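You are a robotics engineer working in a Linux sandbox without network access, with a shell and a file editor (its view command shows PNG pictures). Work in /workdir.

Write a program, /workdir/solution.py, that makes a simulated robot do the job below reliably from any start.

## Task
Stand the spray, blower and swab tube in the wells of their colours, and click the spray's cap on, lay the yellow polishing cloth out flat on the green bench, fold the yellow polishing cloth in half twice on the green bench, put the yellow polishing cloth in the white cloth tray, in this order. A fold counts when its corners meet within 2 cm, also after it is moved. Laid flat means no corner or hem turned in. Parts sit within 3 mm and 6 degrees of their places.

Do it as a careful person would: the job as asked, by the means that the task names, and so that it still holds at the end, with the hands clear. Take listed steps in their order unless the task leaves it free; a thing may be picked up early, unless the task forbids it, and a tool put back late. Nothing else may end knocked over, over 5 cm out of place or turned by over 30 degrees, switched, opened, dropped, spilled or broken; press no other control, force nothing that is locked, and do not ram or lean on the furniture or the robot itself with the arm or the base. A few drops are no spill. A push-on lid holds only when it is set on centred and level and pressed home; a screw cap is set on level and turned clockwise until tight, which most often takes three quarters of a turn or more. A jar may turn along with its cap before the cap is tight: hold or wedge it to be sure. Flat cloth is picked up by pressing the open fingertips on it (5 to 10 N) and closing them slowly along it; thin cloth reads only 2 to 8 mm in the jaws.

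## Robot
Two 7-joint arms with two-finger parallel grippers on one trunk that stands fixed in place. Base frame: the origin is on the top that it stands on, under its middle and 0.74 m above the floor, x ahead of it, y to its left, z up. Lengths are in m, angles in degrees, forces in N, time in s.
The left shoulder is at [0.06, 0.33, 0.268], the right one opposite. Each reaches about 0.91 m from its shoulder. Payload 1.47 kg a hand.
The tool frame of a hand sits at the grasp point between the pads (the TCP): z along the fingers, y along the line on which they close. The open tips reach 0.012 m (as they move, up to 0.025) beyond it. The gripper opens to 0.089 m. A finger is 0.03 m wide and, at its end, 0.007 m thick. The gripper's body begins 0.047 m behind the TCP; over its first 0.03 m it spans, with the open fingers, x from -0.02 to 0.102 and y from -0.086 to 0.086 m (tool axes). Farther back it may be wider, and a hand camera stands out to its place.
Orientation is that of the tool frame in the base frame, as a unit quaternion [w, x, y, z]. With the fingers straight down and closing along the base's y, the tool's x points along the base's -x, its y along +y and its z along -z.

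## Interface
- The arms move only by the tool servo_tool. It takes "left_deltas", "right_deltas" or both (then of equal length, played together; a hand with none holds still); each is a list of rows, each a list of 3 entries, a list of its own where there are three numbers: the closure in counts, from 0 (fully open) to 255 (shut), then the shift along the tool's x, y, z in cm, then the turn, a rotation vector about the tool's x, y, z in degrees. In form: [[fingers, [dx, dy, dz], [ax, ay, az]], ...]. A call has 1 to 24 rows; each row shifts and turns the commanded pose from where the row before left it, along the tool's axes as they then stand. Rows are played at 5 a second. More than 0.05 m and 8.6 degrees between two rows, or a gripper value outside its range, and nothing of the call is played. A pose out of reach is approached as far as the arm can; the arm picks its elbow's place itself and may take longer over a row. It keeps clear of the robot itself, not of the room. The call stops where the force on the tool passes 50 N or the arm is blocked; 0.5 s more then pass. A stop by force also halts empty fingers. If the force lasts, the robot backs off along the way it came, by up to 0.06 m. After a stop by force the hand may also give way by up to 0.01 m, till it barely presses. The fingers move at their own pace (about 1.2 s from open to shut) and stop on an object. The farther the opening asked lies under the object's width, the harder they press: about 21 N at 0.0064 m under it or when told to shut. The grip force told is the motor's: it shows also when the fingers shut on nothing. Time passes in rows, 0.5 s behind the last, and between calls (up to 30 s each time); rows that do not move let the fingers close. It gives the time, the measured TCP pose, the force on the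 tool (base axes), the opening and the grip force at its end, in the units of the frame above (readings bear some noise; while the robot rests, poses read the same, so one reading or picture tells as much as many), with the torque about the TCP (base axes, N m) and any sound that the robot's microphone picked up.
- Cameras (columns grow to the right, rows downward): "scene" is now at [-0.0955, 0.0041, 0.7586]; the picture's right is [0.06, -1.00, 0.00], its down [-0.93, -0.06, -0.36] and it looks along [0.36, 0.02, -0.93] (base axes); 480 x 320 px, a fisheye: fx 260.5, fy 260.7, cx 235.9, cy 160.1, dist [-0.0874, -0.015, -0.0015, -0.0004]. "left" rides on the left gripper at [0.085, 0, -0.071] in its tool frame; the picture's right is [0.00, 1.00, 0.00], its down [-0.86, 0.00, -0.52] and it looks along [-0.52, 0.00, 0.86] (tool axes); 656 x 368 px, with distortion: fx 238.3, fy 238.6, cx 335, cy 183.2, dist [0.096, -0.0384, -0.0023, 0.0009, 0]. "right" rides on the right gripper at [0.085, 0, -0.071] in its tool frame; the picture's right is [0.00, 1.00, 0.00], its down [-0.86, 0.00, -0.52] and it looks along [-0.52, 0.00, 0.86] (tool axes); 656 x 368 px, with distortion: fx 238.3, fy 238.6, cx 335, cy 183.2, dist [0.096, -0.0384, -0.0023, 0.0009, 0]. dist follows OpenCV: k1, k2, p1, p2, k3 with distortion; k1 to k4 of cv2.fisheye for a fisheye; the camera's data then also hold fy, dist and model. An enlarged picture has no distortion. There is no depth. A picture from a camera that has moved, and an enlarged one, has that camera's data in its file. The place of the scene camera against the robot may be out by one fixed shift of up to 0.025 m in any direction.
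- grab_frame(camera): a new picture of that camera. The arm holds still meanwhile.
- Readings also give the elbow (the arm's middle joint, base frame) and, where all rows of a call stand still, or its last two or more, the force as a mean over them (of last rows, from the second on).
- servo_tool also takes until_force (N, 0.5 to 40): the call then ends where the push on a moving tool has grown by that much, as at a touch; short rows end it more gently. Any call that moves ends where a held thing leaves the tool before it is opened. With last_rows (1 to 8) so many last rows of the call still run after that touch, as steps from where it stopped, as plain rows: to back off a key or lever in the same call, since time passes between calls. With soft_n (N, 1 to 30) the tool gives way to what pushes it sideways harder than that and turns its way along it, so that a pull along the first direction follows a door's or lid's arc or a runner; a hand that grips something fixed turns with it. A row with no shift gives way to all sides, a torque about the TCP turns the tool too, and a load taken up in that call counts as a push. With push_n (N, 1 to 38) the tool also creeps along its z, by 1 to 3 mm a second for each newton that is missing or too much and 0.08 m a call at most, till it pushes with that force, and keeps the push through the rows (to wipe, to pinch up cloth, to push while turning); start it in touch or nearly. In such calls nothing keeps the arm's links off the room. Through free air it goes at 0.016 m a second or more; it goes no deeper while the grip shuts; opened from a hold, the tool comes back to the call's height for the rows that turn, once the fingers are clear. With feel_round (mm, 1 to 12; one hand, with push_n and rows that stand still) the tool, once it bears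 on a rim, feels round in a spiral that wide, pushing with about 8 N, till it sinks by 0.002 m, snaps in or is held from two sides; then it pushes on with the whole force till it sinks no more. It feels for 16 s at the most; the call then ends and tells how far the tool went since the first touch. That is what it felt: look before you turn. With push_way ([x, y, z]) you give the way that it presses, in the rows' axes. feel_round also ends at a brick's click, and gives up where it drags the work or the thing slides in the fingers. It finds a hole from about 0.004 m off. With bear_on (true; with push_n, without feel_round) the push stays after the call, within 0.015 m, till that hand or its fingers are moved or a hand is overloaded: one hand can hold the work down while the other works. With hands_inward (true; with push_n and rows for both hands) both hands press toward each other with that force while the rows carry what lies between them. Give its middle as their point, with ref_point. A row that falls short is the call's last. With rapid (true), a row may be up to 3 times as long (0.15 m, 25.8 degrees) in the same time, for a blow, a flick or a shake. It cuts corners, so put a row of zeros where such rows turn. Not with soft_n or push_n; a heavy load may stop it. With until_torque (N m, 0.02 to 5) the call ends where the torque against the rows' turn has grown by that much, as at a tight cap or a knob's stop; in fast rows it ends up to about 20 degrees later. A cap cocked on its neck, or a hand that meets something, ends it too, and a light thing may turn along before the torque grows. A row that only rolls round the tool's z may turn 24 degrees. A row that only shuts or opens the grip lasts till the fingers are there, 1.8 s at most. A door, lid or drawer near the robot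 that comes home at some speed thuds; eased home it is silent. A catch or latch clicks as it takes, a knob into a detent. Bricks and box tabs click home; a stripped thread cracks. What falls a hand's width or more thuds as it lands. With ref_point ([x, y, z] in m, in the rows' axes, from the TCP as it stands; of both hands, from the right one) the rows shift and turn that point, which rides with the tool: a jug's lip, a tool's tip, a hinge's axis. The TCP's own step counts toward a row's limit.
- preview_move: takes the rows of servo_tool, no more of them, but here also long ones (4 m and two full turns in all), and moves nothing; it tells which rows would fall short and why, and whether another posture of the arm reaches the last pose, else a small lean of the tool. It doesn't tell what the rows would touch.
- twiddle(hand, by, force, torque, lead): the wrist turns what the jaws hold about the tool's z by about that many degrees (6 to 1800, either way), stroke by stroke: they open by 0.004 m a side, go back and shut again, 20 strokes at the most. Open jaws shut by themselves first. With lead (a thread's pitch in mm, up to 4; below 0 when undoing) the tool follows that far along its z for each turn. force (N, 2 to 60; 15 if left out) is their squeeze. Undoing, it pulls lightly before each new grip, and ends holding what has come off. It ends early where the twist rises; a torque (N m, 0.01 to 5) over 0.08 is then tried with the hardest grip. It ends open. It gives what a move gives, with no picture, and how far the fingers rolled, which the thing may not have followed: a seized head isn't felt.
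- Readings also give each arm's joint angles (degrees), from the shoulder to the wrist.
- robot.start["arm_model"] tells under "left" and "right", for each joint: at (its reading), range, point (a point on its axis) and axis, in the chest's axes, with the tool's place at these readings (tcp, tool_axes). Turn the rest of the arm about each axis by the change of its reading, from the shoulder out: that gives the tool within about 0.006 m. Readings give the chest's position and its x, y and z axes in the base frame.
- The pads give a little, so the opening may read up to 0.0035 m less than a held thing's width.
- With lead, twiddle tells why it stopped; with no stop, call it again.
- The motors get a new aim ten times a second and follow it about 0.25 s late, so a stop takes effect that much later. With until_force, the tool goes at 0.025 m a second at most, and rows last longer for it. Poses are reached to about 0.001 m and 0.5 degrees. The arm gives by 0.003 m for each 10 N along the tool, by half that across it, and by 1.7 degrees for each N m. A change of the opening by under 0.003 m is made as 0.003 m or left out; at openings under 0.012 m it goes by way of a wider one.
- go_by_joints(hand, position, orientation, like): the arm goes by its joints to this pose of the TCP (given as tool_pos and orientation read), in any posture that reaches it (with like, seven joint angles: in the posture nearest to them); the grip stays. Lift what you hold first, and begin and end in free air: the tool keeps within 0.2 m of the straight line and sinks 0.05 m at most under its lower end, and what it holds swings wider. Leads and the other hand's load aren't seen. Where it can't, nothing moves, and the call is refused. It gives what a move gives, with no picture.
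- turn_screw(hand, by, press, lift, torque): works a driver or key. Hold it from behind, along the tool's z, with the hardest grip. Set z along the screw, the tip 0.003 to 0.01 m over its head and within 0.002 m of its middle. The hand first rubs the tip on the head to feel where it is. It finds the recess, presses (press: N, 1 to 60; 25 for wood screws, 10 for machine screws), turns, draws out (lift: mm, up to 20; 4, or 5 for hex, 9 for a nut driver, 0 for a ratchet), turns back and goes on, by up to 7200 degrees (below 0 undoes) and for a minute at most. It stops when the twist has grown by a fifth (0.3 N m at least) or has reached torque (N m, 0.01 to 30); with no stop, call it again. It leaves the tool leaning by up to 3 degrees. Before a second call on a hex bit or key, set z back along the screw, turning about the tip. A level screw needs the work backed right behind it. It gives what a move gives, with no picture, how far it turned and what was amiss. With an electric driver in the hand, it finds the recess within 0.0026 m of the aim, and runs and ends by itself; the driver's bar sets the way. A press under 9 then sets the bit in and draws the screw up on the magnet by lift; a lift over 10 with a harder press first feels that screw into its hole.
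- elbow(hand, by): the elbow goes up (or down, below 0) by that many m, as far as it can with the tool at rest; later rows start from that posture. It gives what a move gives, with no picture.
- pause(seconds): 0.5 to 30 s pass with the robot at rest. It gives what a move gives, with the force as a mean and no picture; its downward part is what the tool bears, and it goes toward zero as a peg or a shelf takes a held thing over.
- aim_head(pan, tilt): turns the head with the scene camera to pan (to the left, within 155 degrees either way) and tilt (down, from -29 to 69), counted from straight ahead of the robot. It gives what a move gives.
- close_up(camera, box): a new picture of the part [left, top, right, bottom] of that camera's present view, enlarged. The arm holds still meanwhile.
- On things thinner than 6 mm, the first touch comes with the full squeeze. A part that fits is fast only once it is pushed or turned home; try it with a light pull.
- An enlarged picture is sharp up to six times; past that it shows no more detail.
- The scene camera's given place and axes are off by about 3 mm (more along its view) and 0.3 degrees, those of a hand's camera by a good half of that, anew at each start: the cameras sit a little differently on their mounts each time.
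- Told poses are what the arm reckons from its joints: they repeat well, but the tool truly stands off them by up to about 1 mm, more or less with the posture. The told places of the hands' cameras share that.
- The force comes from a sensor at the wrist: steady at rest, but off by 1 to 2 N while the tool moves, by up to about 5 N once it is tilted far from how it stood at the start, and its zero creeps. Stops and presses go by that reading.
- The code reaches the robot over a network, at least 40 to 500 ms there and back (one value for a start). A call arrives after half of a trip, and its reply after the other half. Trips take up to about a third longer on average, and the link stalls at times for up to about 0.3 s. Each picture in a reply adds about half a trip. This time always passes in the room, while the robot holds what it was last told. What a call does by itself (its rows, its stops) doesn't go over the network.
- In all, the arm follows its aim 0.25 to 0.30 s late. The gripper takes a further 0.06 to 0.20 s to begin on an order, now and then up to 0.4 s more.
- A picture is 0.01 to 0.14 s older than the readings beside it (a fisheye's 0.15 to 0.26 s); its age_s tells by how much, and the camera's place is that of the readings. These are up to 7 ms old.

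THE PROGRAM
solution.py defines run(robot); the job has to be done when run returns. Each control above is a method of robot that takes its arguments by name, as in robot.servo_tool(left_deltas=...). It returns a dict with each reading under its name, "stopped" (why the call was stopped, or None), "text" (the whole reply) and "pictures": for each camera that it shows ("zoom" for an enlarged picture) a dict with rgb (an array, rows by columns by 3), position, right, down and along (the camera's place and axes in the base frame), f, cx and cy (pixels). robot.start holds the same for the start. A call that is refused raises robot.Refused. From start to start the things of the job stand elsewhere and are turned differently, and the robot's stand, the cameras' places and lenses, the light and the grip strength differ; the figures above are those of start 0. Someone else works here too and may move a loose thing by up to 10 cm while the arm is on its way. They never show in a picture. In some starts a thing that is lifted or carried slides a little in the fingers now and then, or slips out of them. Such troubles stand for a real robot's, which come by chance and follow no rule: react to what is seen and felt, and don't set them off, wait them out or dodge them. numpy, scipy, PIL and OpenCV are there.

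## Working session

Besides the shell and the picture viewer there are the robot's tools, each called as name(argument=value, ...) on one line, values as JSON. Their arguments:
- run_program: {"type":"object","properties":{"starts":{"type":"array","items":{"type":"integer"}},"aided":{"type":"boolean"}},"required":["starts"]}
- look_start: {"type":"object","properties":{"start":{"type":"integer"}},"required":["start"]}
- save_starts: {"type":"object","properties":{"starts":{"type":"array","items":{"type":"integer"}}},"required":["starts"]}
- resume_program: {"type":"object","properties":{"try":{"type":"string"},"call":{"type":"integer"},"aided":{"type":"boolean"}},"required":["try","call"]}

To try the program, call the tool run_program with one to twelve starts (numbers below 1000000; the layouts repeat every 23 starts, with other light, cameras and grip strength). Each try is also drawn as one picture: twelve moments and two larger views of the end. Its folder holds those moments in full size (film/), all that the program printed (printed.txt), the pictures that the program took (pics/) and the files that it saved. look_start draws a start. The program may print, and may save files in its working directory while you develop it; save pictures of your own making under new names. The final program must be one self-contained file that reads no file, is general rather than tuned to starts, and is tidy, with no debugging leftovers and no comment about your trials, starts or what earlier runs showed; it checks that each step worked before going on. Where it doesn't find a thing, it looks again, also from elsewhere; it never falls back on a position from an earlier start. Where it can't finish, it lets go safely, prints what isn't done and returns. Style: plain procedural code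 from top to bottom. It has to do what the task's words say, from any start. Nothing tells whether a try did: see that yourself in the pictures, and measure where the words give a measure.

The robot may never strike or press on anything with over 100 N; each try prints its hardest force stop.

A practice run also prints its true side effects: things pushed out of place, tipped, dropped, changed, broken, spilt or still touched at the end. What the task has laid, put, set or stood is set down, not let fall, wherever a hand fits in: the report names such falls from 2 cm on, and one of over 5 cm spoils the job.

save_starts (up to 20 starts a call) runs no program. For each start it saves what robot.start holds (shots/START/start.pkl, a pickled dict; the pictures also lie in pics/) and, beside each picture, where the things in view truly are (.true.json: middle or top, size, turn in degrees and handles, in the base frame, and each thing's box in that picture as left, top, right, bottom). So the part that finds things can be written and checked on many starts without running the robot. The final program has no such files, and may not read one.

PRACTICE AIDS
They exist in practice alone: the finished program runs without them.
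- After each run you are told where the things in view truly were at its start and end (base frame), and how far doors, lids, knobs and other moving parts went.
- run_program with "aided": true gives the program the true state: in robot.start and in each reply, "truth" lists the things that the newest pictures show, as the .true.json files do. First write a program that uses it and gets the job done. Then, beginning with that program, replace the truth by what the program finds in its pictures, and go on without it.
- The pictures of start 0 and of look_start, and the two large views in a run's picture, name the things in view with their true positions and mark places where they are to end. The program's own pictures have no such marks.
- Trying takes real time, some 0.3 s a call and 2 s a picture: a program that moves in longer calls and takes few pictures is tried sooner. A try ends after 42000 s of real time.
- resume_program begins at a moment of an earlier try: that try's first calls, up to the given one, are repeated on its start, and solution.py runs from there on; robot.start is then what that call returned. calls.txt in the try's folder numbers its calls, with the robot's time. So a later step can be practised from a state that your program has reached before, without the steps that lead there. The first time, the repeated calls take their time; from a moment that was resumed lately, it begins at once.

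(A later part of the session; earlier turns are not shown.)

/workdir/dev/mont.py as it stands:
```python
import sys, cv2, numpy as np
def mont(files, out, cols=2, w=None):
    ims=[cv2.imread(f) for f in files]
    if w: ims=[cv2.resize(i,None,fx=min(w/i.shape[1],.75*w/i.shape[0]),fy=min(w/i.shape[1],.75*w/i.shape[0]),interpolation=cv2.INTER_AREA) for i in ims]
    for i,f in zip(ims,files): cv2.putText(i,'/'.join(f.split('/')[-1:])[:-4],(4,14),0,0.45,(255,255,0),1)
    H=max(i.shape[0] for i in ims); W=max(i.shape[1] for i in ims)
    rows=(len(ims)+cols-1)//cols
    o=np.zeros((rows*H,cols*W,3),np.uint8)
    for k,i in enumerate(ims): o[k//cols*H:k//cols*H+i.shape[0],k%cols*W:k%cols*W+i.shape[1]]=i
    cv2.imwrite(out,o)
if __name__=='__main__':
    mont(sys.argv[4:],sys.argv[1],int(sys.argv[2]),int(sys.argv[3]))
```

```bash
cd /workdir; cat src/f_fold.py; cat dev/build.sh dev/sum.sh
```

```text
# ---------------------------------------------------------------- the first fold

def take_corner(hand, spot, own):
    """Looks at a corner of the flat cloth from close by, and scoops up its hem beside it."""
    point, hem, end = spot
    out = cross(hem, UP)
    for _ in range(3):
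        move({hand: leaning(hand, at_height(point, 0.09), yaw_of(hem) + own)})
        guess = point + end * OFF_CORNER * hem + OFF_HEM * out
        corner = corner_near(photograph(hand), guess, -end * hem, -out)
        if corner is None or norm(at_height(corner - guess, 0)) > 0.025:
            raise Trouble("the cloth's corner is not where it was")
        if pinch(hand, point + at_height(corner - guess, 0), out, yaw_of(hem) + own):
            return
    raise Trouble("the fingers missed the cloth")


def laying_over(grips, half, middle, yaw):
    """The waypoints that bring the held hem down on the lower hem, which runs through middle along yaw."""
    points = [middle - 0.1 * heading(yaw - 90) + 0.075 * UP] + landing(middle + 0.002 * heading(yaw - 90), yaw - 90)
    return through(grips, [(point, yaw, half) for point in points])


def turning_back(grips, half, way):
    """The waypoints that lay the lower half and stop where its corners are in sight, or None."""
    back = [lower_hem() - ahead * heading(way) + z * UP for ahead, z in ((0.15, 0.087), (0.1, 0.075))]
    return laying_half(grips, half, way, back) if is_clear(laying_over(grips, half, lower_hem(), way + 90)) else None


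def fold_lengthwise(points):
    """Hangs the flat cloth by a long hem, lays its lower half on the bench, and lays the upper half back over that."""
    plan = first_plan(long_hem_plans(points, OFF_CORNER, turning_back))
    grips, way = plan["grips"], plan["way"]
    hover_over(plan["poses"])
    for hand, (_, own) in grips.items():
        take_corner(hand, plan["spots"][hand], own)
    first, last = (tips_of(hand) for hand in grips)
    half = max(norm(last - first) / 2 - 0.001, CLOTH[1] / 2 - OFF_CORNER - 0.004)
    draw(lifting(grips, (first + last) / 2, yaw_of(last - first), half, plan["hung"], way))
    draw(first_plan([turning_back(grips, half, way)]))
    along = heading(way + 90)
    first, last = (corner_near(photograph(hand), lower_hem() + end * (half + OFF_CORNER) * along, -end * along,
                               -heading(way), 0.002) for hand, (end, _) in grips.items())
    if first is None or last is None or abs(norm(last - first) - CLOTH[1]) > 0.025:
        raise Trouble("the cloth's lower half did not lie flat")
    draw(laying_over(grips, half, (first + last) / 2, yaw_of(last - first)), step=0.015)
    let_go(grips, heading(yaw_of(last - first) - 90))
    lift_off(grips)


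# ---------------------------------------------------------------- the second fold

OVERHANG = 0.019       # how far the strip is slid over the bench's edge, to be taken by its faces
OFF_SIDE = 0.07        # how far from its open corner the strip's end is taken
IN_JAWS = 0.011        # and how far from that end


def insist(is_neat):
    """Gives up a fold that is not neat, unless this is the last attempt."""
    doubt = "the cloth's corners may not meet"
    if not is_neat and state["attempts"]:
        raise Trouble(doubt)
    if not is_neat and doubt not in state["doubts"]:
        state["doubts"].append(doubt)


def check_outline(points, layers):
    insist(unevenness(points, (CLOTH[0] / 2 + 0.002, 2.05 * CLOTH[1] / layers)) < 0.018)


def look_at_folded(layers):
    """The corners of the folded cloth, counterclockwise from the near open one. Makes sure that its outline is neat."""
    points = look_at_cloth(("left", (lower_hem() + [0.12, 0.07, 0.3], downward(0, 10))))
    check_outline(points, layers)
    corners = fit_rectangle(points)
    return np.roll(corners, -np.argmin(corners @ [1, 1, 0]), 0) * [1, 1, 0]


def border_inside(corners, index, depth):
    """The strongest step in brightness deeper than this inside a corner, as the border of a short top layer makes."""
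    corner = corners[index] + 0.003 * UP
    way = unit(unit(corners[index - 1] - corner) + unit(corners[index - 3] - corner))
    picture = close_up("left", corner + 0.015 * way + np.c_[0.035 * CIRCLE, 0 * CIRCLE[:, 0]], 2)
    light = cv2.GaussianBlur(np.log(picture["rgb"][..., :2].sum(2, dtype=np.float32) + 1), (0, 0), picture["f"] / 650)
    middles, steps = corner + np.arange(depth, 0.04, 0.0005)[:, None, None] * way, []
    for aside in range(-45, 46, 15):
        across = turn(UP, aside) @ way
        lines = middles + np.linspace(-0.007, 0.007, 21)[:, None] * cross(UP, across)
        outer, inner = (sample(light, project(picture, lines + s * 0.0008 * across)).mean(1) for s in (-1, 1))
        steps.append((inner - outer).max())
    return max(steps)


def check_fold(layers):
    """Makes sure that the top layer reaches the corners under it. Returns the folded cloth's corners."""
    corners = look_at_folded(layers)
    for index in (0, 1) if layers == 2 else (1,):
        insist(border_inside(corners, index, 0.016 if layers == 2 else 0.026) < 0.035)
    return corners


def bench_edge(picture, y):
    """Where the bench's far edge is in x, as a picture shows it on both sides of y."""
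    x, across = np.meshgrid(free_area()[1] + np.arange(-0.03, 0.03, 0.0005), y + np.linspace(-0.2, 0.2, 41))
    bench = sample(picture["colour"]["bench"], project(picture, np.stack([x, across, 0 * x], -1)))
    clear = (bench[:, :20].min(1) > 0.5) & (bench[:, -20:].max(1) < 0.5)
    if clear.sum() < 3:
        raise Trouble("the bench's edge was not found")
    return x[0, 0] + 0.0005 * np.median((bench[clear] > 0.3).sum(1))


def slide(corners, distance, inside):
    """Slides the folded cloth along its first crease, by a fingertip that far inside it."""
    along = unit(corners[2] - corners[3])
    spot = (corners[2] - (0.025 + max(distance, 0.02)) * along if distance > 0 else corners[3] + 0.07 * along)
    pose = tips_at(spot - inside * cross(UP, along) + 0.004 * UP, downward(yaw_of(along) - 90))
    touch_down("left", pose)
    play({"left": [shifted(pose, share * distance * along) for share in np.r_[0, 0, np.linspace(0, 1, 11)]]}, push_n=3)
    glide({"left": shifted(pose_of("left"), 0.04 * UP)}, step=0.02)


def end_pose(tip, along, lean, width=0):
    """The pose in which the left hand leans out along the strip, with its far fingertip at a point."""
    return pinned(tip, turn(cross(UP, along), lean) @ downward(yaw_of(along) - 90), width, -along)


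def end_route(origin, along, stations):
    """Waypoints for a held end through stations (ahead of origin, height, lean), leaning less where reach is short."""
    return [{"left": first_plan(pose for pose in (end_pose(origin + ahead * along + z * UP, along, less)
                                                  for less in range(lean, -60, -3))
                                if all(posture("left", shifted(pose, more * along)) for more in (0, 0.01)))}
            for ahead, z, lean in stations]


def far_end(corners):
    """The spot of the folded cloth's far end that is to be taken, its way along, and how far it overhangs the edge."""
    along = unit(corners[1] - corners[0] + corners[2] - corners[3])
    end = corners[1] + OFF_SIDE * unit(corners[2] - corners[1])
    return end - IN_JAWS * along, along, (end[0] - state["edge"]) / along[0]


def left_at_edge(corners):
    """Whether cloth still lies at the bench's edge, now that the end has been lifted."""
    x, y = np.meshgrid(state["edge"] + np.arange(-0.01, 0.025, 0.002), np.linspace(corners[1][1], corners[2][1], 40))
    picture = photograph("left")
    return (sample(picture["colour"]["yellow"], project(picture, np.stack([x, y, 0 * x], -1))) > 0.45).mean() > 0.12


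def clamp_end(corners, layers):
    """Raises a finger under the overhanging far end, shuts the other on it and lifts. Returns whether all layers came."""
    spot, along, _ = far_end(corners)

    def path(lean):
        deep = 0.007 - 0.086 * np.sin(np.radians(lean))
        return [{"left": end_pose(spot + out * along + z * UP, along, lean, 0.086)}
                for out, z in ((0.031, 0.03), (0.031, deep), (0.002, deep), (0, -0.008), (0, 0.002))]
    lean = first_plan(lean for lean in (25, 22, 19, 16) if all(posture("left", way["left"]) for way in path(lean)))
    hover_over(path(lean)[0])
    state["opening"]["left"] = 0.086
    move(path(lean)[0])
    move(path(lean)[1], step=0.012)
    move(*path(lean)[2:], step=0.005)
    widths = np.r_[np.linspace(0.086, 0.036, 5), np.linspace(0.032, 0.012, 6), [0] * 4]
    heights = np.interp(widths, (0.012, 0.034, 0.086), (0.009, 0.004, 0.002))
    play({"left": [end_pose(spot + z * UP, along, lean, width) for z, width in zip(heights, widths)]}, widths)
    if -0.7 < reading("left", "width") / THICKNESS - layers < 3.5:
        move(*end_route(spot, along, ((-0.01, 0.035, 20), (-0.045, 0.07, 15))), step=0.02)
        if not left_at_edge(corners):
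            return True
        move(*end_route(spot, along, ((-0.01, 0.035, 20), (0, 0.006, 25))), step=0.015)
    let_go(["left"], along)
    return False


def take_end(corners, layers):
    """Slides the folded cloth over the bench's edge and takes all layers of that end. Returns the cloth's corners.

    An end that hangs over too far, or that the fingers missed, is first drawn back to straighten it."""
    state["edge"] = bench_edge(photograph("left"), corners[1][1])
    for _ in range(12):
        short = OVERHANG - far_end(corners)[2]
        if 0.004 > short > -0.005 and clamp_end(corners, layers):
            return corners
        slide(corners, short + 0.001 if short >= 0.004 else -0.035, 0.012 if layers == 2 else CLOTH[0] / 4)
        corners = look_at_folded(layers)
    raise Trouble("the folded cloth's end could not be taken")


def fold_crosswise(corners):
    """Hangs the strip by its far end, draws the other end up over the bench's edge, and lays the held end on that.

    So all four corners come to lie by the edge, where the packet can be taken by them."""
    spot, _, _ = far_end(take_end(corners, 2))
    origin, along, hang = vec(state["edge"], spot[1], 0), heading(0), CLOTH[1] - IN_JAWS - 0.003
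    lag = hang - 0.005
    draw(end_route(origin, along, (
        (-0.06, 0.11, 10), (-0.15, 0.28, 0), (-0.15, hang + 0.03, 0), (0.04, hang + 0.025, 0), (0.04, hang - 0.04, 0),
        (-0.03, hang - 0.055, 0), (-0.15, 0.22, -10), (0.07 - lag, 0.09, -15), (0.02 - lag, 0.05, -15), (-lag, 0.05, -15),
        (0.04 - lag, 0.075, -10), (-0.22, 0.088, 0), (-0.12, 0.075, 12), (-0.07, 0.055, 20))))
    corner = corner_near(photograph("left"), origin + [-0.007, -OFF_SIDE, 0], -along, cross(UP, along))
    if corner is None or norm(corner - origin - [-0.007, -OFF_SIDE, 0]) > 0.036:
        raise Trouble("the strip's lower half did not lie well")
    draw(end_route(corner + [-IN_JAWS - 0.002, OFF_SIDE, 0], along, ((-0.014, 0.04, 22), (0.002, 0.024, 25), (0, 0.008, 25))),
         step=0.015)
    let_go(["left"], along)


# ---------------------------------------------------------------- stowing the cloth

def look_at_tray():
    """Finds the tray anew. Returns the outline of the cloth, where that is in view."""
    x, y, _ = state["tray"]
    picture = look_from("right", (vec(x + 0.07, y, 0.26), downward(0, 5)))
    tray = find_tray(picture)
    state["tray"] = state["tray"] if tray is None else tray
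    return cloth_outline(picture, TRAY_FLOOR + 0.004)


def stow_cloth(corners):
    """Takes the packet by the end where its corners are, so that they stay together, and lays it in the tray."""
    corners = take_end(corners, 4)
    start, along, _ = far_end(corners)
    hang = ((start - corners) @ along).max()
    x, y, yaw = state["tray"]
    way = heading(wrap(2 * yaw) / 2)
    goal = vec(x, y, TRAY_FLOOR) + turn(UP, yaw_of(way) - yaw_of(along)) @ (start - corners.mean(0) - 0.01 * along)
    draw(end_route(start, along, ((-0.06, 0.14, 0), (-0.12, hang + 0.05, 0)))
         + end_route(goal, way, ((-hang, hang + 0.05, 0), (-hang, hang + 0.005, 0), (0.05 - hang, hang - 0.03, 0),
                                 (-0.04, 0.08, 10), (-0.003, 0.035, 20), (0, 0.007, 25))), step=0.02)
    let_go(["left"], way, 0.022)


def check_stowed():
    """Makes sure that the packet lies in the tray, and is still neat."""
    points = look_at_tray()
    x, y, yaw = state["tray"]
    if points is None or np.any(np.abs((points - [x, y, 0]) @ turn(UP, yaw))[:, :2] > TRAY_HALF[:2]):
        raise Trouble("the cloth does not lie in the tray")
    check_outline(points, 4)
cd /workdir; cat src/*.py dev/devlib.py "$@" > solution.py; python3 -m py_compile solution.py
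# usage: sum.sh runprefix   (very compact summary of full runs)
cd /workdir; for d in runs/$1_*; do echo "== $d $(tail -1 $d/log.txt | cut -d']' -f1) printed: $(cat $d/printed.txt | tr '\n' ' ' | cut -c1-200)"; python3 - $d <<'P'
import sys,re
out=[]
for l in open(sys.argv[1]+'/log.txt'):
    m=re.match(r'\[(\d+) \S+ \S+\] (.*)',l)
    if not m: continue
    n,t=m.groups(); t=t.replace(', ',',')
    if t.startswith('shape'):
        q=re.match(r'shape (\[.*?\]) (\d+) open (\S+)',t); o=q[3]
        out.append(f"{n}:{o}" + (f"/{q[2]}" if o!='None' and (float(o)>.85) else ''))
    elif re.match('FLAT|FOLD|END',t):
        g=re.search(r'gaps (\[.*?\]) (\[.*?\])',t); out.append(f"\n {n} {t.split()[0]} {g[1]}{g[2]}")
    elif re.match('TROUBLE|set_down',t): out.append(f"\n {n} {t[:110]}")
    elif t.startswith('transfer') and 'False' in t: out.append(f"{n}:fail-{t[10:15]}")
    elif t.startswith('STOP') and 'touch' not in t: out.append(f"\n {n} {t[:100]}")
    elif re.match('STROKE|TURN',t): out.append(t.split()[0].lower())
    elif t.startswith('clamp False') or t.startswith('left_at_edge True'): out.append(f'{n}:{t}')
    elif t.startswith('pinch') and float(t.split()[-1])<.0018 or t.startswith("pinch") and float(t.split()[-1])>.03: out.append(f"{n}:miss")
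print(' '+' '.join(out))
P
done
```

```bash
cd /workdir; cat dev/e42.py; cat dev/plantest.py; ls runs/085_start22 runs/085_start22/pics | head -60; cat dev/off.py
```

```text
trace('choose_transfer','search_for','set_cap_on')
PICS=[]
_cu=close_up
def close_up(h,*a,**k):
    p=_cu(h,*a,**k)
    if sys._getframe(1).f_code.co_name=='refine_place' and sys._getframe(1).f_locals['name']=='cap':
        PICS.append(dict(pic={k:v for k,v in p.items() if k not in('colour','blurred','smooth')},place=state['things']['cap'],truth=TRUTH.get('spray cap'))); pickle.dump(PICS,open('caps.pkl','wb'))
        log('capview',short(state['things']['cap']),true_place('cap'))
    return p
def run(robot):
    boot(robot); survey_bench(); put_home('spray')
    for k in range(2):
        state['things']['cap']=end_for_end('cap',state['things']['cap'])
        for n in range(5):
            if 'cap' not in state['things']: search_for('cap')
            plan=choose_transfer('cap'); hand=plan['hand']
            if plan['home']: break
            if transfer('cap',plan,False):
                move(*({hand: pose} for pose in approach(hand, pose_of(hand))[2:0:-1])); spot_things(photograph(hand)); log('now',short(state['things']['cap']),true_place('cap'))
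    put_home('cap'); clear_hand('right')
exec(open('/workdir/dev/off.py').read())
import json
def setup(s):
    T={t['name']+('T' if 'top' in t else ''):t for f in glob.glob(f'shots/{s}/pics/*.true.json') for t in json.load(open(f))['things']}
    c=vec(*T['green benchT']['top']); tray=c+[0.22,-0.22,0]
    state['tray']=vec(tray[0],tray[1],0); state['wells']={k:tray+[-0.189,d,WELL_FLOOR] for k,d in (('green',.095),('red',.034),('blue',-.029))}
    state['things']={n:(at_height(T[N]['centre'],0),UP) for n,N in NAMES.items() if N in T}
    g=bench_grid(0.005); state['bench']=(abs(g[...,0]-c[0])<0.39)&(abs(g[...,1]-c[1])<0.43)&(norm(g-vec(*T['yellow polishing cloth']['centre']))>0.15)
    return c
def solve(n):
    out=[]
    for k in range(5):
        try: p=choose_transfer(n)
        except Trouble: return out+['FAIL']
        out.append((p['hand'][0],round(p['yaw']),p['tilt'],round(p['goal_yaw']))+(() if p['home'] else (p['goal'][0][:2].round(2).tolist(),'up' if p['goal'][1][2]>.5 else 'lie')))
        state['things'][n]=p['goal']
        if p['home']: return out
    return out+['LOOP']
if sys.argv[1]=='std':
  for s in range(23):
    setup(s); t=time.time(); print(s,[solve(n) for n in THINGS if n in state['things'] and (n!='cap' or 'spray' in state['things'])],round(time.time()-t))
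    b=yaw_of(state["wells"]["red"] - shoulder("right")); over = at_height(state["wells"]["red"], TRAVEL_Z), downward(b, -15)
    assert posture('right',approach("right", shifted(over, 0.1 * heading(b) - 0.1 * UP))[0])
elif sys.argv[1]=='lie':
  rng=np.random.default_rng(int(sys.argv[2]))
  for k in range(24):
    s=rng.integers(23); c=setup(s); n=list(THINGS)[k%4]
    if len(state['things'])<4: continue
    for m in list(THINGS)[:k%4]: state['things'][m]=home_of(m)
    th=THINGS[n]
    while 1:
        mid=state['things'][n][0]*1+[*rng.normal(0,.06,2),0]; u=heading(rng.uniform(0,360)); mid[2]=floor_at(mid)+th['radius']
        sp=np.array([[*(mid+u*a*th['height']),th['radius']] for a in (-.4,-.2,0,.2,.4)])
        if gap_to_posts(sp,bench_posts(but=n))>0 and mid[1]>c[1]-.41 and mid[0]<c[0]+.37: break
    state['things'][n]=(mid-u*th['height']/2,u)
    if n=='cap' and k%8==7: state['things'][n]=(at_height(mid,.03),-UP)
    t=time.time(); print(s,n,mid[:2].round(2),round(yaw_of(u)),'gap',round(gap_to_posts(sp,bench_posts(but=n)),3),solve(n),round(time.time()-t),flush=True)

if sys.argv[1]=='dbg':
 for st,n in ((0,'spray'),(4,'swab tube'),(13,'blower')):
  setup(st)
  for m in list(THINGS)[:list(THINGS).index(n)]: state['things'][m]=home_of(m)
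  pl=state['things'][n]; posts=bench_posts(n); w=grip_of(n,pl)[1]; print(st,n,{k:v[0][:2].tolist() for k,v in state['things'].items()},home_of(n)[0])
  for tilt in (0,-10,-20,-30,-40,-48):
    held=in_tool(grip_pose(n,pl,0,tilt),pl)
    a=[(y,round(1000*c)) for y in range(-180,180,15) if (c:=clearance('right',approach('right',grip_pose(n,pl,y,tilt)),w+.026,posts))>0]
    b=[(y,round(1000*c)) for y in range(-180,180,15) if (c:=clearance('right',approach('right',set_pose(held,home_of(n),y)),w+.014,posts))>0]
    print(tilt,a,'|',b)
runs/085_start22:
calls.txt
caps.pkl
film
film.png
log.txt
pics
printed.txt
solution.py

runs/085_start22/pics:
000_left.json
000_left.png
000_right.json
000_right.png
000_scene.json
000_scene.png
004_right.json
004_right.png
005_zoom.json
005_zoom.png
006_right.json
006_right.png
009_right.json
009_right.png
011_right.json
011_right.png
014_right.json
014_right.png
015_zoom.json
015_zoom.png
019_right.json
019_right.png
021_right.json
021_right.png
022_zoom.json
022_zoom.png
030_zoom.json
030_zoom.png
038_zoom.json
038_zoom.png
044_right.json
044_right.png
046_right.json
046_right.png
047_zoom.json
047_zoom.png
060_right.json
060_right.png
066_right.json
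066_right.png
071_right.json
071_right.png
073_right.json
073_right.png
074_zoom.json
074_zoom.png
# offline helpers: load the sources and saved pictures
import sys,glob,pickle,time,os; sys.path.insert(0,'/workdir/dev')
import vis
from vis import plane,hcat,vcat
for _f in sorted(glob.glob('/workdir/src/[a-y]_*.py')): exec(compile(open(_f).read(),_f,'exec'))
np.set_printoptions(precision=4,suppress=True,linewidth=200)
state.update(pose={},bench_colour={},mount={},opening={h:OPEN for h in HANDS})
def dev_pic(h,shot):
    state['pose'][h]=shot['pose']; return develop(h,shot)
def overlay(p,parts,col=(0,255,255),im=None):
    im=np.ascontiguousarray(p['rgb'][...,::-1]) if im is None else im
    for c,pts in parts: cv2.polylines(im,[np.int32(cv2.convexHull(np.float32(project(p,pts)))*16)],True,col,1,cv2.LINE_AA,4)
    return im
def fresh(o):
    state.update(mount={},bench_colour={},things={},racked=[]); state.pop('wells',None)
    for h,k0,k in (('right','r1','rf'),('left','cloth','lf')):
        dev_pic(h,o[k0]); p=dev_pic(h,o[k]); pose=pose_of(h)
        s,v=fit(p,lambda v: fingertips(shifted(pose,-pose[1]@v)),np.zeros(3),[0.002]*3); state['mount'][h]['shift']+=v
NAMES={'spray':'cleaner spray','blower':'dust blower','swab tube':'swab tube','cap':'spray cap'}
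def crop(im,p,pts,size=330):
    uv=project(p,pts); c=(uv.min(0)+uv.max(0))/2; h=np.ptp(uv,axis=0).max()/2+8
    M=np.array([[size/2/h,0,size/2-c[0]*size/2/h],[0,size/2/h,size/2-c[1]*size/2/h]])
    out=cv2.warpAffine(im,M,(size,size),flags=cv2.INTER_CUBIC); return out,M
def pic(p,parts):
    out,M=crop(np.ascontiguousarray(p['rgb'][...,::-1]),p,np.vstack([x[1] for x in parts]))
    for c,pts in parts:
        uv=project(p,pts)@M[:,:2].T+M[:,2]; cv2.polylines(out,[np.int32(cv2.convexHull(np.float32(uv))*16)],True,(0,255,255),1,cv2.LINE_AA,4)
    return out
```

```bash
cd /workdir; cat dev/hooks.py dev/clothlog.py dev/devlib.py dev/e15.py
```

```text
def K():
    TRUTH.pop('yellow polishing cloth',None); command('grab_frame',camera='scene'); c=cloth_truth()
    return np.array(c['own_corners']) if c else np.zeros((4,3))
def mm(v): return (np.asarray(v)*1000).round().astype(int).tolist()
def gaps(tag):
    k=K(); log(tag,mm(k),'gaps',mm(norm(k-np.roll(k,-1,0))),mm(norm(k[:2]-k[2:])),'tips',[mm(tips_of(h)) for h in HANDS if tips_of(h)[2]<.06]); return k
def after(name,f):
    g=globals()[name]
    def w(*a,**k):
        r=g(*a,**k); f(r,*a); return r
    globals()[name]=w
def before(name,f):
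    g=globals()[name]
    def w(*a,**k):
        f(*a); return g(*a,**k)
    globals()[name]=w
PHASE=['items']
def phase(n): return lambda *a:(PHASE.__setitem__(0,n),log('==',n))
def _cn(r,pic,guess,*a):
    c=cloth_truth()
    if c and r is not None:
        k=np.array(c['own_corners']); i=np.argsort(norm(k-r))[:2]; log('corner',mm((r-guess)[:2]),'truth-found',[mm(k[j]-r) for j in i if norm(k[j]-r)<.04])
    else: log('corner',r,guess)
after('corner_near',_cn)
after('pinch',lambda r,h,*a:log('pinch',h,reading(h,'width')))
after('stretch',lambda r,*a:log('stretch',round(2*(r+OFF_TIP)+.015,3)))
after('clamp_end',lambda r,*a:(log('clamp',r,reading('left','width')),gaps('clamped')))
after('slide',lambda r,c,d,i:gaps(f'slid {mm(d)}'))
def _shape(p,*a):
    if p is None or (not a and PHASE[0]!='spread' and PHASE[0]!='stow'): return
    r=shape_of(p); c=cloth_truth(); k=np.array(c['own_corners']) if c else r[0]
    log('shape',mm(r[1]),mm(r[2]),'open',c and c['lies_open'],mm(r[0][:,:2]),'miss',mm([norm(p-q).min() for q in r[0]]),'off',mm([norm((k-q)[:,:2]).min() for q in r[0]]))
after('look_at_cloth',_shape); after('look_at_tray',_shape)
def _sf(r,c):
    t=cloth_truth(); k=np.array(t['own_corners']) if t else np.zeros((1,3)); k=k[np.argmin(norm(k-c))]
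    log('short',mm(r),'at',mm(c[:2]),'true',mm(k-c*[1,1,0]))
after('shortfall',_sf); after('border_inside',lambda r,c,i,d:log('border',i,mm(r)))
after('line_up',lambda r,h,g,p:log('line_up',(r*1000).round(1)[:2],((p[0][1].mean(0)+r)*1000).round(1)[:2]))
before('stroke_out',lambda t,s:log('STROKE',mm(t['point'][:2]),mm(s)))
before('hang_and_lay',lambda p:p['lay'] is turning_over and log('TURN'))
after('put_home',lambda r,n:log('home',n,true_place(n)))
after('attempt',lambda r,*a:r and log('TROUBLE',r))
import sys; before('set_down',lambda *a:log('set_down',a,sys.exc_info()[1]))
before('spread_cloth',phase('spread')); before('fold_lengthwise',phase('fold1')); before('fold_crosswise',phase('fold2')); before('stow_cloth',phase('stow'))
after('spread_cloth',lambda r:gaps('FLAT')); after('fold_lengthwise',lambda *a:gaps('FOLD1')); after('fold_crosswise',lambda *a:gaps('FOLD2')); after('stow_cloth',lambda *a:gaps('END'))
before('let_go',lambda *a:PHASE[0]=='fold1' and gaps('held'))
trace('transfer')
def watch(x=None):
    x=free_area()[1] if x is None else x
    state['opening']['right']=OPEN; swing('right',(vec(x-.01,-.16,.24),downward(-90,-35))); move({'right':(vec(x,-.07,.075),downward(-90,-48))}); photograph('right')
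def side(name,point=None,r=.035):
    t=tips_of('left') if point is None else point
    snap(name,close_up('right',[t+[a*r,0,b*r*.5+.005] for a in(-1,1) for b in(-1,1)],0))
after('left_at_edge',lambda r,*a:log('left_at_edge',r))

_ce=clamp_end
def clamp_end(*a):
    global let_go
    keep=let_go
    def let_go(*b): log('jaws',reading('left','width')); keep(*b)
    try: return _ce(*a)
    finally: let_go=keep
import sys
VIEWS=[]; LAST={}
def top_view(p,pts=None,tag=''):
    x,y=np.mgrid[.65:.05:-.002,.46:-.34:-.002]
    im=np.ascontiguousarray(sample(np.float32(p['rgb']),project(p,np.stack([x,y,0*x+.003],-1))).astype(np.uint8)[...,::-1])
    c=cloth_truth()
    if c:
        for i,k in enumerate(c['own_corners']): cv2.circle(im,UV(k),2,(255,0,0),-1); cv2.putText(im,f"{i}" + (f"^{k[2]*1000:.0f}" if k[2]>0.008 else ''),UV(k),0,.4,(255,0,0),1)
        tag+=f" open {c['lies_open']}"
    if pts is not None:
        for t in find_tips(pts): cv2.putText(im,f"{t['worth']*9.4:.0f}",tuple(np.add(UV(t['point']),(-8,12))),0,.35,(0,0,255),1)
    cv2.putText(im,tag,(2,12),0,.45,(255,255,255),1)
    VIEWS.append(im); save_views()
def UV(q): return (int((.46-q[1])*500),int((.65-q[0])*500))
def save_views():
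    v=VIEWS+[0*VIEWS[0]]*(-len(VIEWS)%5)
    cv2.imwrite('views.png',np.vstack([np.hstack(v[i:i+5]) for i in range(0,len(v),5)]))
_outline=cloth_outline
def cloth_outline(p,*a,**k):
    pts=_outline(p,*a,**k)
    if p['f']<300 and PHASE[0]!='stow' or sys._getframe(1).f_code.co_name=='shortfall': return pts
    top_view(p,pts,str(_n[0]))
    LAST.setdefault('shots',[]).append(dict(pic={k:v for k,v in p.items() if k not in('colour','blurred','smooth','light')},truth=cloth_truth(),pts=pts,call=_n[0]))
    pickle.dump(dict(shots=LAST['shots'],state={k:v for k,v in state.items() if k not in('robot','readings')}),open('out.pkl','wb'))
    return pts
_pinch=pinch
def pinch(h,q,out,*a,**k):
    if VIEWS: cv2.line(VIEWS[-1],UV(q),UV(q+out*.036),(0,0,0) if h=='left' else (255,0,255),2); save_views()
    return _pinch(h,q,out,*a,**k)
def reboot(robot,run):
    boot(robot); o=pickle.load(open(f'/workdir/runs/{run}/out.pkl','rb'))['state']
    for k in ('mount','bench_colour','things','wells','tray','bench','done'): state[k]=o[k]
def snap(name,p): cv2.imwrite(name+'.png',p['rgb'][...,::-1])
def rows(hand,items,**o):
    """items: (width, base-frame shift)"""
    R=pose_of(hand)[1]; state['opening'][hand]=items[-1][0]
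    return command('servo_tool',**{hand+'_deltas':[[int(round(255*(1-w/OPEN))),(100*np.asarray(d,float)@R).tolist(),[0,0,0]] for w,d in items]},**o)
def tipcam(hand,name):
    p=pose_of(hand); t=p[0]+p[1][:,2]*0.02; snap(name,close_up(hand,[t+p[1][:,1]*.07,t-p[1][:,1]*.07,t+[0,0,.02]],4))
def peek(hand,point,name,r=0.06):
    point=np.asarray(point,float); snap(name,close_up(hand,[point+[a*r,b*r,0] for a in(-1,1) for b in(-1,1)],2))
def over(hand,point,yaw,z=0.12):
    return leaning(hand,at_height(point,z),yaw)
def wrench(hand,tag):
    R=pose_of(hand)[1]; log(tag,hand,'z',round(pose_of(hand)[0][2],4),'F',np.round(reading(hand,'wrist_force')@R,1),'T',np.round(reading(hand,'torque')@R,3),'w',reading(hand,'width'),'tilt',np.degrees(R[2,:2]).round(2))
def press(hand,n,force,w=None):
    w=state['opening'][hand] if w is None else w
    return rows(hand,[(w,[0,0,0])]*n,push_n=force,bear_on=True)
def sceneshot(name,pts,r=0.03):
    s=command('grab_frame',camera='scene')['pictures']['scene']
    A=np.array([s['right'],s['down'],s['along']]); q=(np.asarray(pts,float)-s['position'])@A.T
    px=cv2.fisheye.distortPoints((q[:,:2]/q[:,2:])[None],np.array([[s['f'],0,s['cx']],[0,s['fy'],s['cy']],[0,0,1]]),np.array(s['dist'],float))[0]
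    m=(px.min(0)+px.max(0))/2; h=max(np.ptp(px[:,0])/3,np.ptp(px[:,1])/2)/2+6; m=np.clip(m,[3*h,2*h],[480-3*h,320-2*h])
    snap(name,command('close_up',camera='scene',box=[int(v) for v in (m[0]-3*h,m[1]-2*h,m[0]+3*h,m[1]+2*h)])['pictures']['zoom'])
def both(hands,widths,force,still=3):
    d={h+'_deltas':[[int(round(255*(1-state['opening'][h]/OPEN))),[0,0,0],[0,0,0]]]*still+[[int(round(255*(1-w/OPEN))),[0,0,0],[0,0,0]] for w in widths] for h in hands}
    for h in hands: state['opening'][h]=widths[-1]
    return command('servo_tool',**d,push_n=force)
def topshot(name,pts,hand='left'):
    c=np.mean(pts,0); look_from(hand,(vec(min(c[0]+.1,.56),c[1],0.3),downward(0,10)))
    snap(name,close_up(hand,pts,25))
def tip_pose(tips,yaw,tilt=0):
    R=downward(yaw,tilt); return np.asarray(tips,float)-FINGER_REACH*R[:,2]+UP*0.015*abs(np.sin(np.radians(tilt))),R
def shot(n,hands=HANDS):
    k=gaps(n); sceneshot(n,list(k)+[pose_of(h)[0] for h in hands])
def rel(path,ws): return [[int(round(255*(1-w/OPEN))),(100*a[1].T@(b[0]-a[0])).tolist(),Rotation.from_matrix(a[1].T@b[1]).as_rotvec(degrees=True).tolist()] for w,a,b in zip(ws[1:],path,path[1:])]
def send(hand,path,ws,**o):
    state['opening'][hand]=ws[-1]; return command('servo_tool',**{hand+'_deltas':rel(path,ws)},**o)


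# ======== dev only
import builtins, pickle, time
np.set_printoptions(precision=4,suppress=True,linewidth=170)
_log=open('log.txt','w'); _t0=time.time(); _n=[0]; TRUTH={}
def log(*a):
    builtins.print(f"[{_n[0]} {state.get('readings',{}).get('clock',0):.0f}s {time.time()-_t0:.0f}r]",*a,file=_log,flush=True)
def note_truth(r):
    for t in r.get('truth') or []:
        if 'centre' in t: TRUTH[t['name']]=t
        elif t['name']=='green bench': TRUTH['bench']=t
_command=command
def command(name,**kw):
    r=_command(name,**kw); _n[0]+=1; note_truth(r)
    for h in HANDS:
        if h+'_elbow' in r and name not in('grab_frame','close_up') and r[h+'_elbow'][0]<-0.06: log('ELBOW',h,r[h+'_elbow'],r[h+'_joint angles'],r[h+'_tool_pos'])
    if r.get('stopped'): log('STOP',name,r['stopped'][:110].replace('the force on the tool changed by as much as was asked','touch').split(';')[0])
    return r
def boot(robot):
    state.update(robot=robot,pose={},mount={},bench_colour={},things={},done=[],wells=None,tray=None,bench=False,heard="",doubts=[],attempts=1); note_truth(robot.start)
    if 'left_tool_pos' not in robot.start: command('pause',seconds=0.5)
    else: take_readings(robot.start)
    state['opening']={h:(0 if reading(h,'width')<0.01 else min(OPEN,reading(h,'width'))) for h in HANDS}
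def show(tag,h):
    log(tag,h,reading(h,'tool_pos'),'F',reading(h,'wrist_force'),'w',reading(h,'width'),reading(h,'finger_force'),'J',reading(h,'joint angles'))
def cloth_truth(): return TRUTH.get('yellow polishing cloth')
def cinfo(tag):
    c=cloth_truth()
    if not c: return None
    k=np.array(c['own_corners']); log(tag,'open',c['lies_open'],'top',c['top_z'],k.tolist(),'sides',norm(k-np.roll(k,-1,0)).round(3)); return k
NAMES={'spray':'cleaner spray','blower':'dust blower','swab tube':'swab tube','cap':'spray cap'}
def short(v):
    if isinstance(v,dict): return '{..}' if 'goal_yaw' not in v else short(tuple(v[k] for k in ('hand','yaw','tilt','goal_yaw')))+('' if v.get('home',1) else short(v['goal']))
    if isinstance(v,np.ndarray): return str(v.round(4).tolist()) if v.size<=4 else '[]'
    if isinstance(v,(tuple,list)): return '('+','.join(short(x) for x in v[:5])+')'
    if isinstance(v,(float,np.floating)): return f'{v:.4g}'
    return str(v)
def trace(*names):
    for n in names:
        def wrapper(*a,_f=globals()[n],_n=n,**k):
            r=_f(*a,**k); log(_n,short(a),'->',short(r)); return r
        globals()[n]=wrapper
def true_place(name):
    t=TRUTH.get(NAMES[name]); return None if t is None else (t['centre'],t['tilt'])
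def variant():
    """next line of dev/queue.txt"""
    import fcntl
    with open('/workdir/dev/queue.txt','r+') as f:
        fcntl.flock(f,fcntl.LOCK_EX); L=f.read().strip().split('\n'); f.seek(0); f.truncate(); f.write('\n'.join(L[1:]))
    log('VARIANT',L[0]); return eval(L[0])
trace('choose_transfer','search_for','insert','set_cap_on','click_cap')
CUR={}; DROPPED=[]
_transfer=transfer
def transfer(name,plan,feel):
    CUR.clear(); CUR.update(name=name); log('believed',short(state['things'][name]),'true',true_place(name)); r=_transfer(name,plan,feel); log('transfer',r); return r
_pick=pick_up
def pick_up(name,plan):
    g=_pick(name,plan)
    if g: log('gripped w',reading(plan['hand'],'width'),short(state['things'][name]),true_place(name))
    else: log('not gripped',short(state['things'].get(name)),true_place(name))
    return g
_carry=carry
def carry(hand,route):
    n=CUR['name']
    if n not in DROPPED:
        DROPPED.append(n); glide({hand:route[0]},{hand:route[1]}); p=pose_of(hand); q=between(p,route[2],0.25)
        q=(q[0]+[0,0,0.01],q[1]@turn([1,0,0],14)@turn([0,1,0],-14)); glide({hand:q}); set_opening([hand],0.07); glide({hand:shifted(p,0.06*UP)}); set_opening([hand],0); photograph(hand); log('DROPPED',true_place(n)); return False
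    return _carry(hand,route)
def run(robot):
    boot(robot)
    try: survey_bench()
    except Trouble as t: log('TROUBLE',t); return
    for name in THINGS:
        try: put_home(name); log('DONE',name,true_place(name))
        except Trouble as t: log('TROUBLE',t,true_place(name)); print(t)
        if name=='spray' and 'spray' not in state['done']: return
    rise('right')
```

```bash
cd /workdir; cat runs/085_start22/log.txt | cut -c1-220; python3 dev/mont.py /tmp/caps.png 2 656 runs/085_start22/pics/047_zoom.png runs/085_start22/pics/074_zoom.png runs/085_start22/pics/073_right.png runs/085_start22/pics/066_right.png; grep -l "cap" runs/*/log.txt | xargs grep -l "DROPPED" 
```

```text
[12 18s 18r] choose_transfer (spray) -> (right,15,-20,15)
[25 41s 38r] line_up [ 0.5 -0.6] [ 241.  -250.1]
[27 47s 43r] STOP servo_tool stopped in row 6 (right hand): touch
[28 48s 45r] transfer (spray,(right,15,-20,15)) -> True
[30 50s 46r] home spray ([0.24, -0.251, 0.06], 0)
[30 50s 48r] choose_transfer (cap) -> (right,105,62,42.44)([0.4211, 0.0001, 0.0135],[-0.738, -0.6748, -0.0])
[37 62s 59r] capview ([0.5008, -0.3741, 0.03],[-0.0, -0.0, -1.0]) ([0.501, -0.374, 0.015], 0)
[44 78s 73r] STOP servo_tool stopped in row 3 (right hand): touch
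[45 80s 75r] transfer (cap,(right,105,62,42.44)([0.4211, 0.0001, 0.0135],[-0.738, -0.6748, -0.0]),False) -> True
[47 81s 77r] now ([0.4055, -0.0031, 0.0],[0.0, 0.0, 1.0]) ([0.405, -0.004, 0.014], 90)
[47 81s 78r] choose_transfer (cap) -> (right,30,-20,30)
[47 81s 80r] choose_transfer (cap) -> (right,150,62,42.44)([0.4211, 0.0001, 0.0135],[-0.738, -0.6748, -0.0])
[52 94s 89r] transfer (cap,(right,150,62,42.44)([0.4211, 0.0001, 0.0135],[-0.738, -0.6748, -0.0]),False) -> False
[52 94s 90r] choose_transfer (cap) -> (right,39.21,55,15)([0.38, -0.01, 0.0],[0.0, 0.0, 1.0])
[58 104s 99r] capview ([0.4162, 0.006, 0.0135],[-0.752, -0.6591, 0.0]) ([0.405, -0.004, 0.014], 90)
[59 107s 100r] STOP servo_tool stopped in row 3 (right hand): the arm was blocked (forearm on something outside)
runs/021_start13/log.txt
runs/021_start14/log.txt
```

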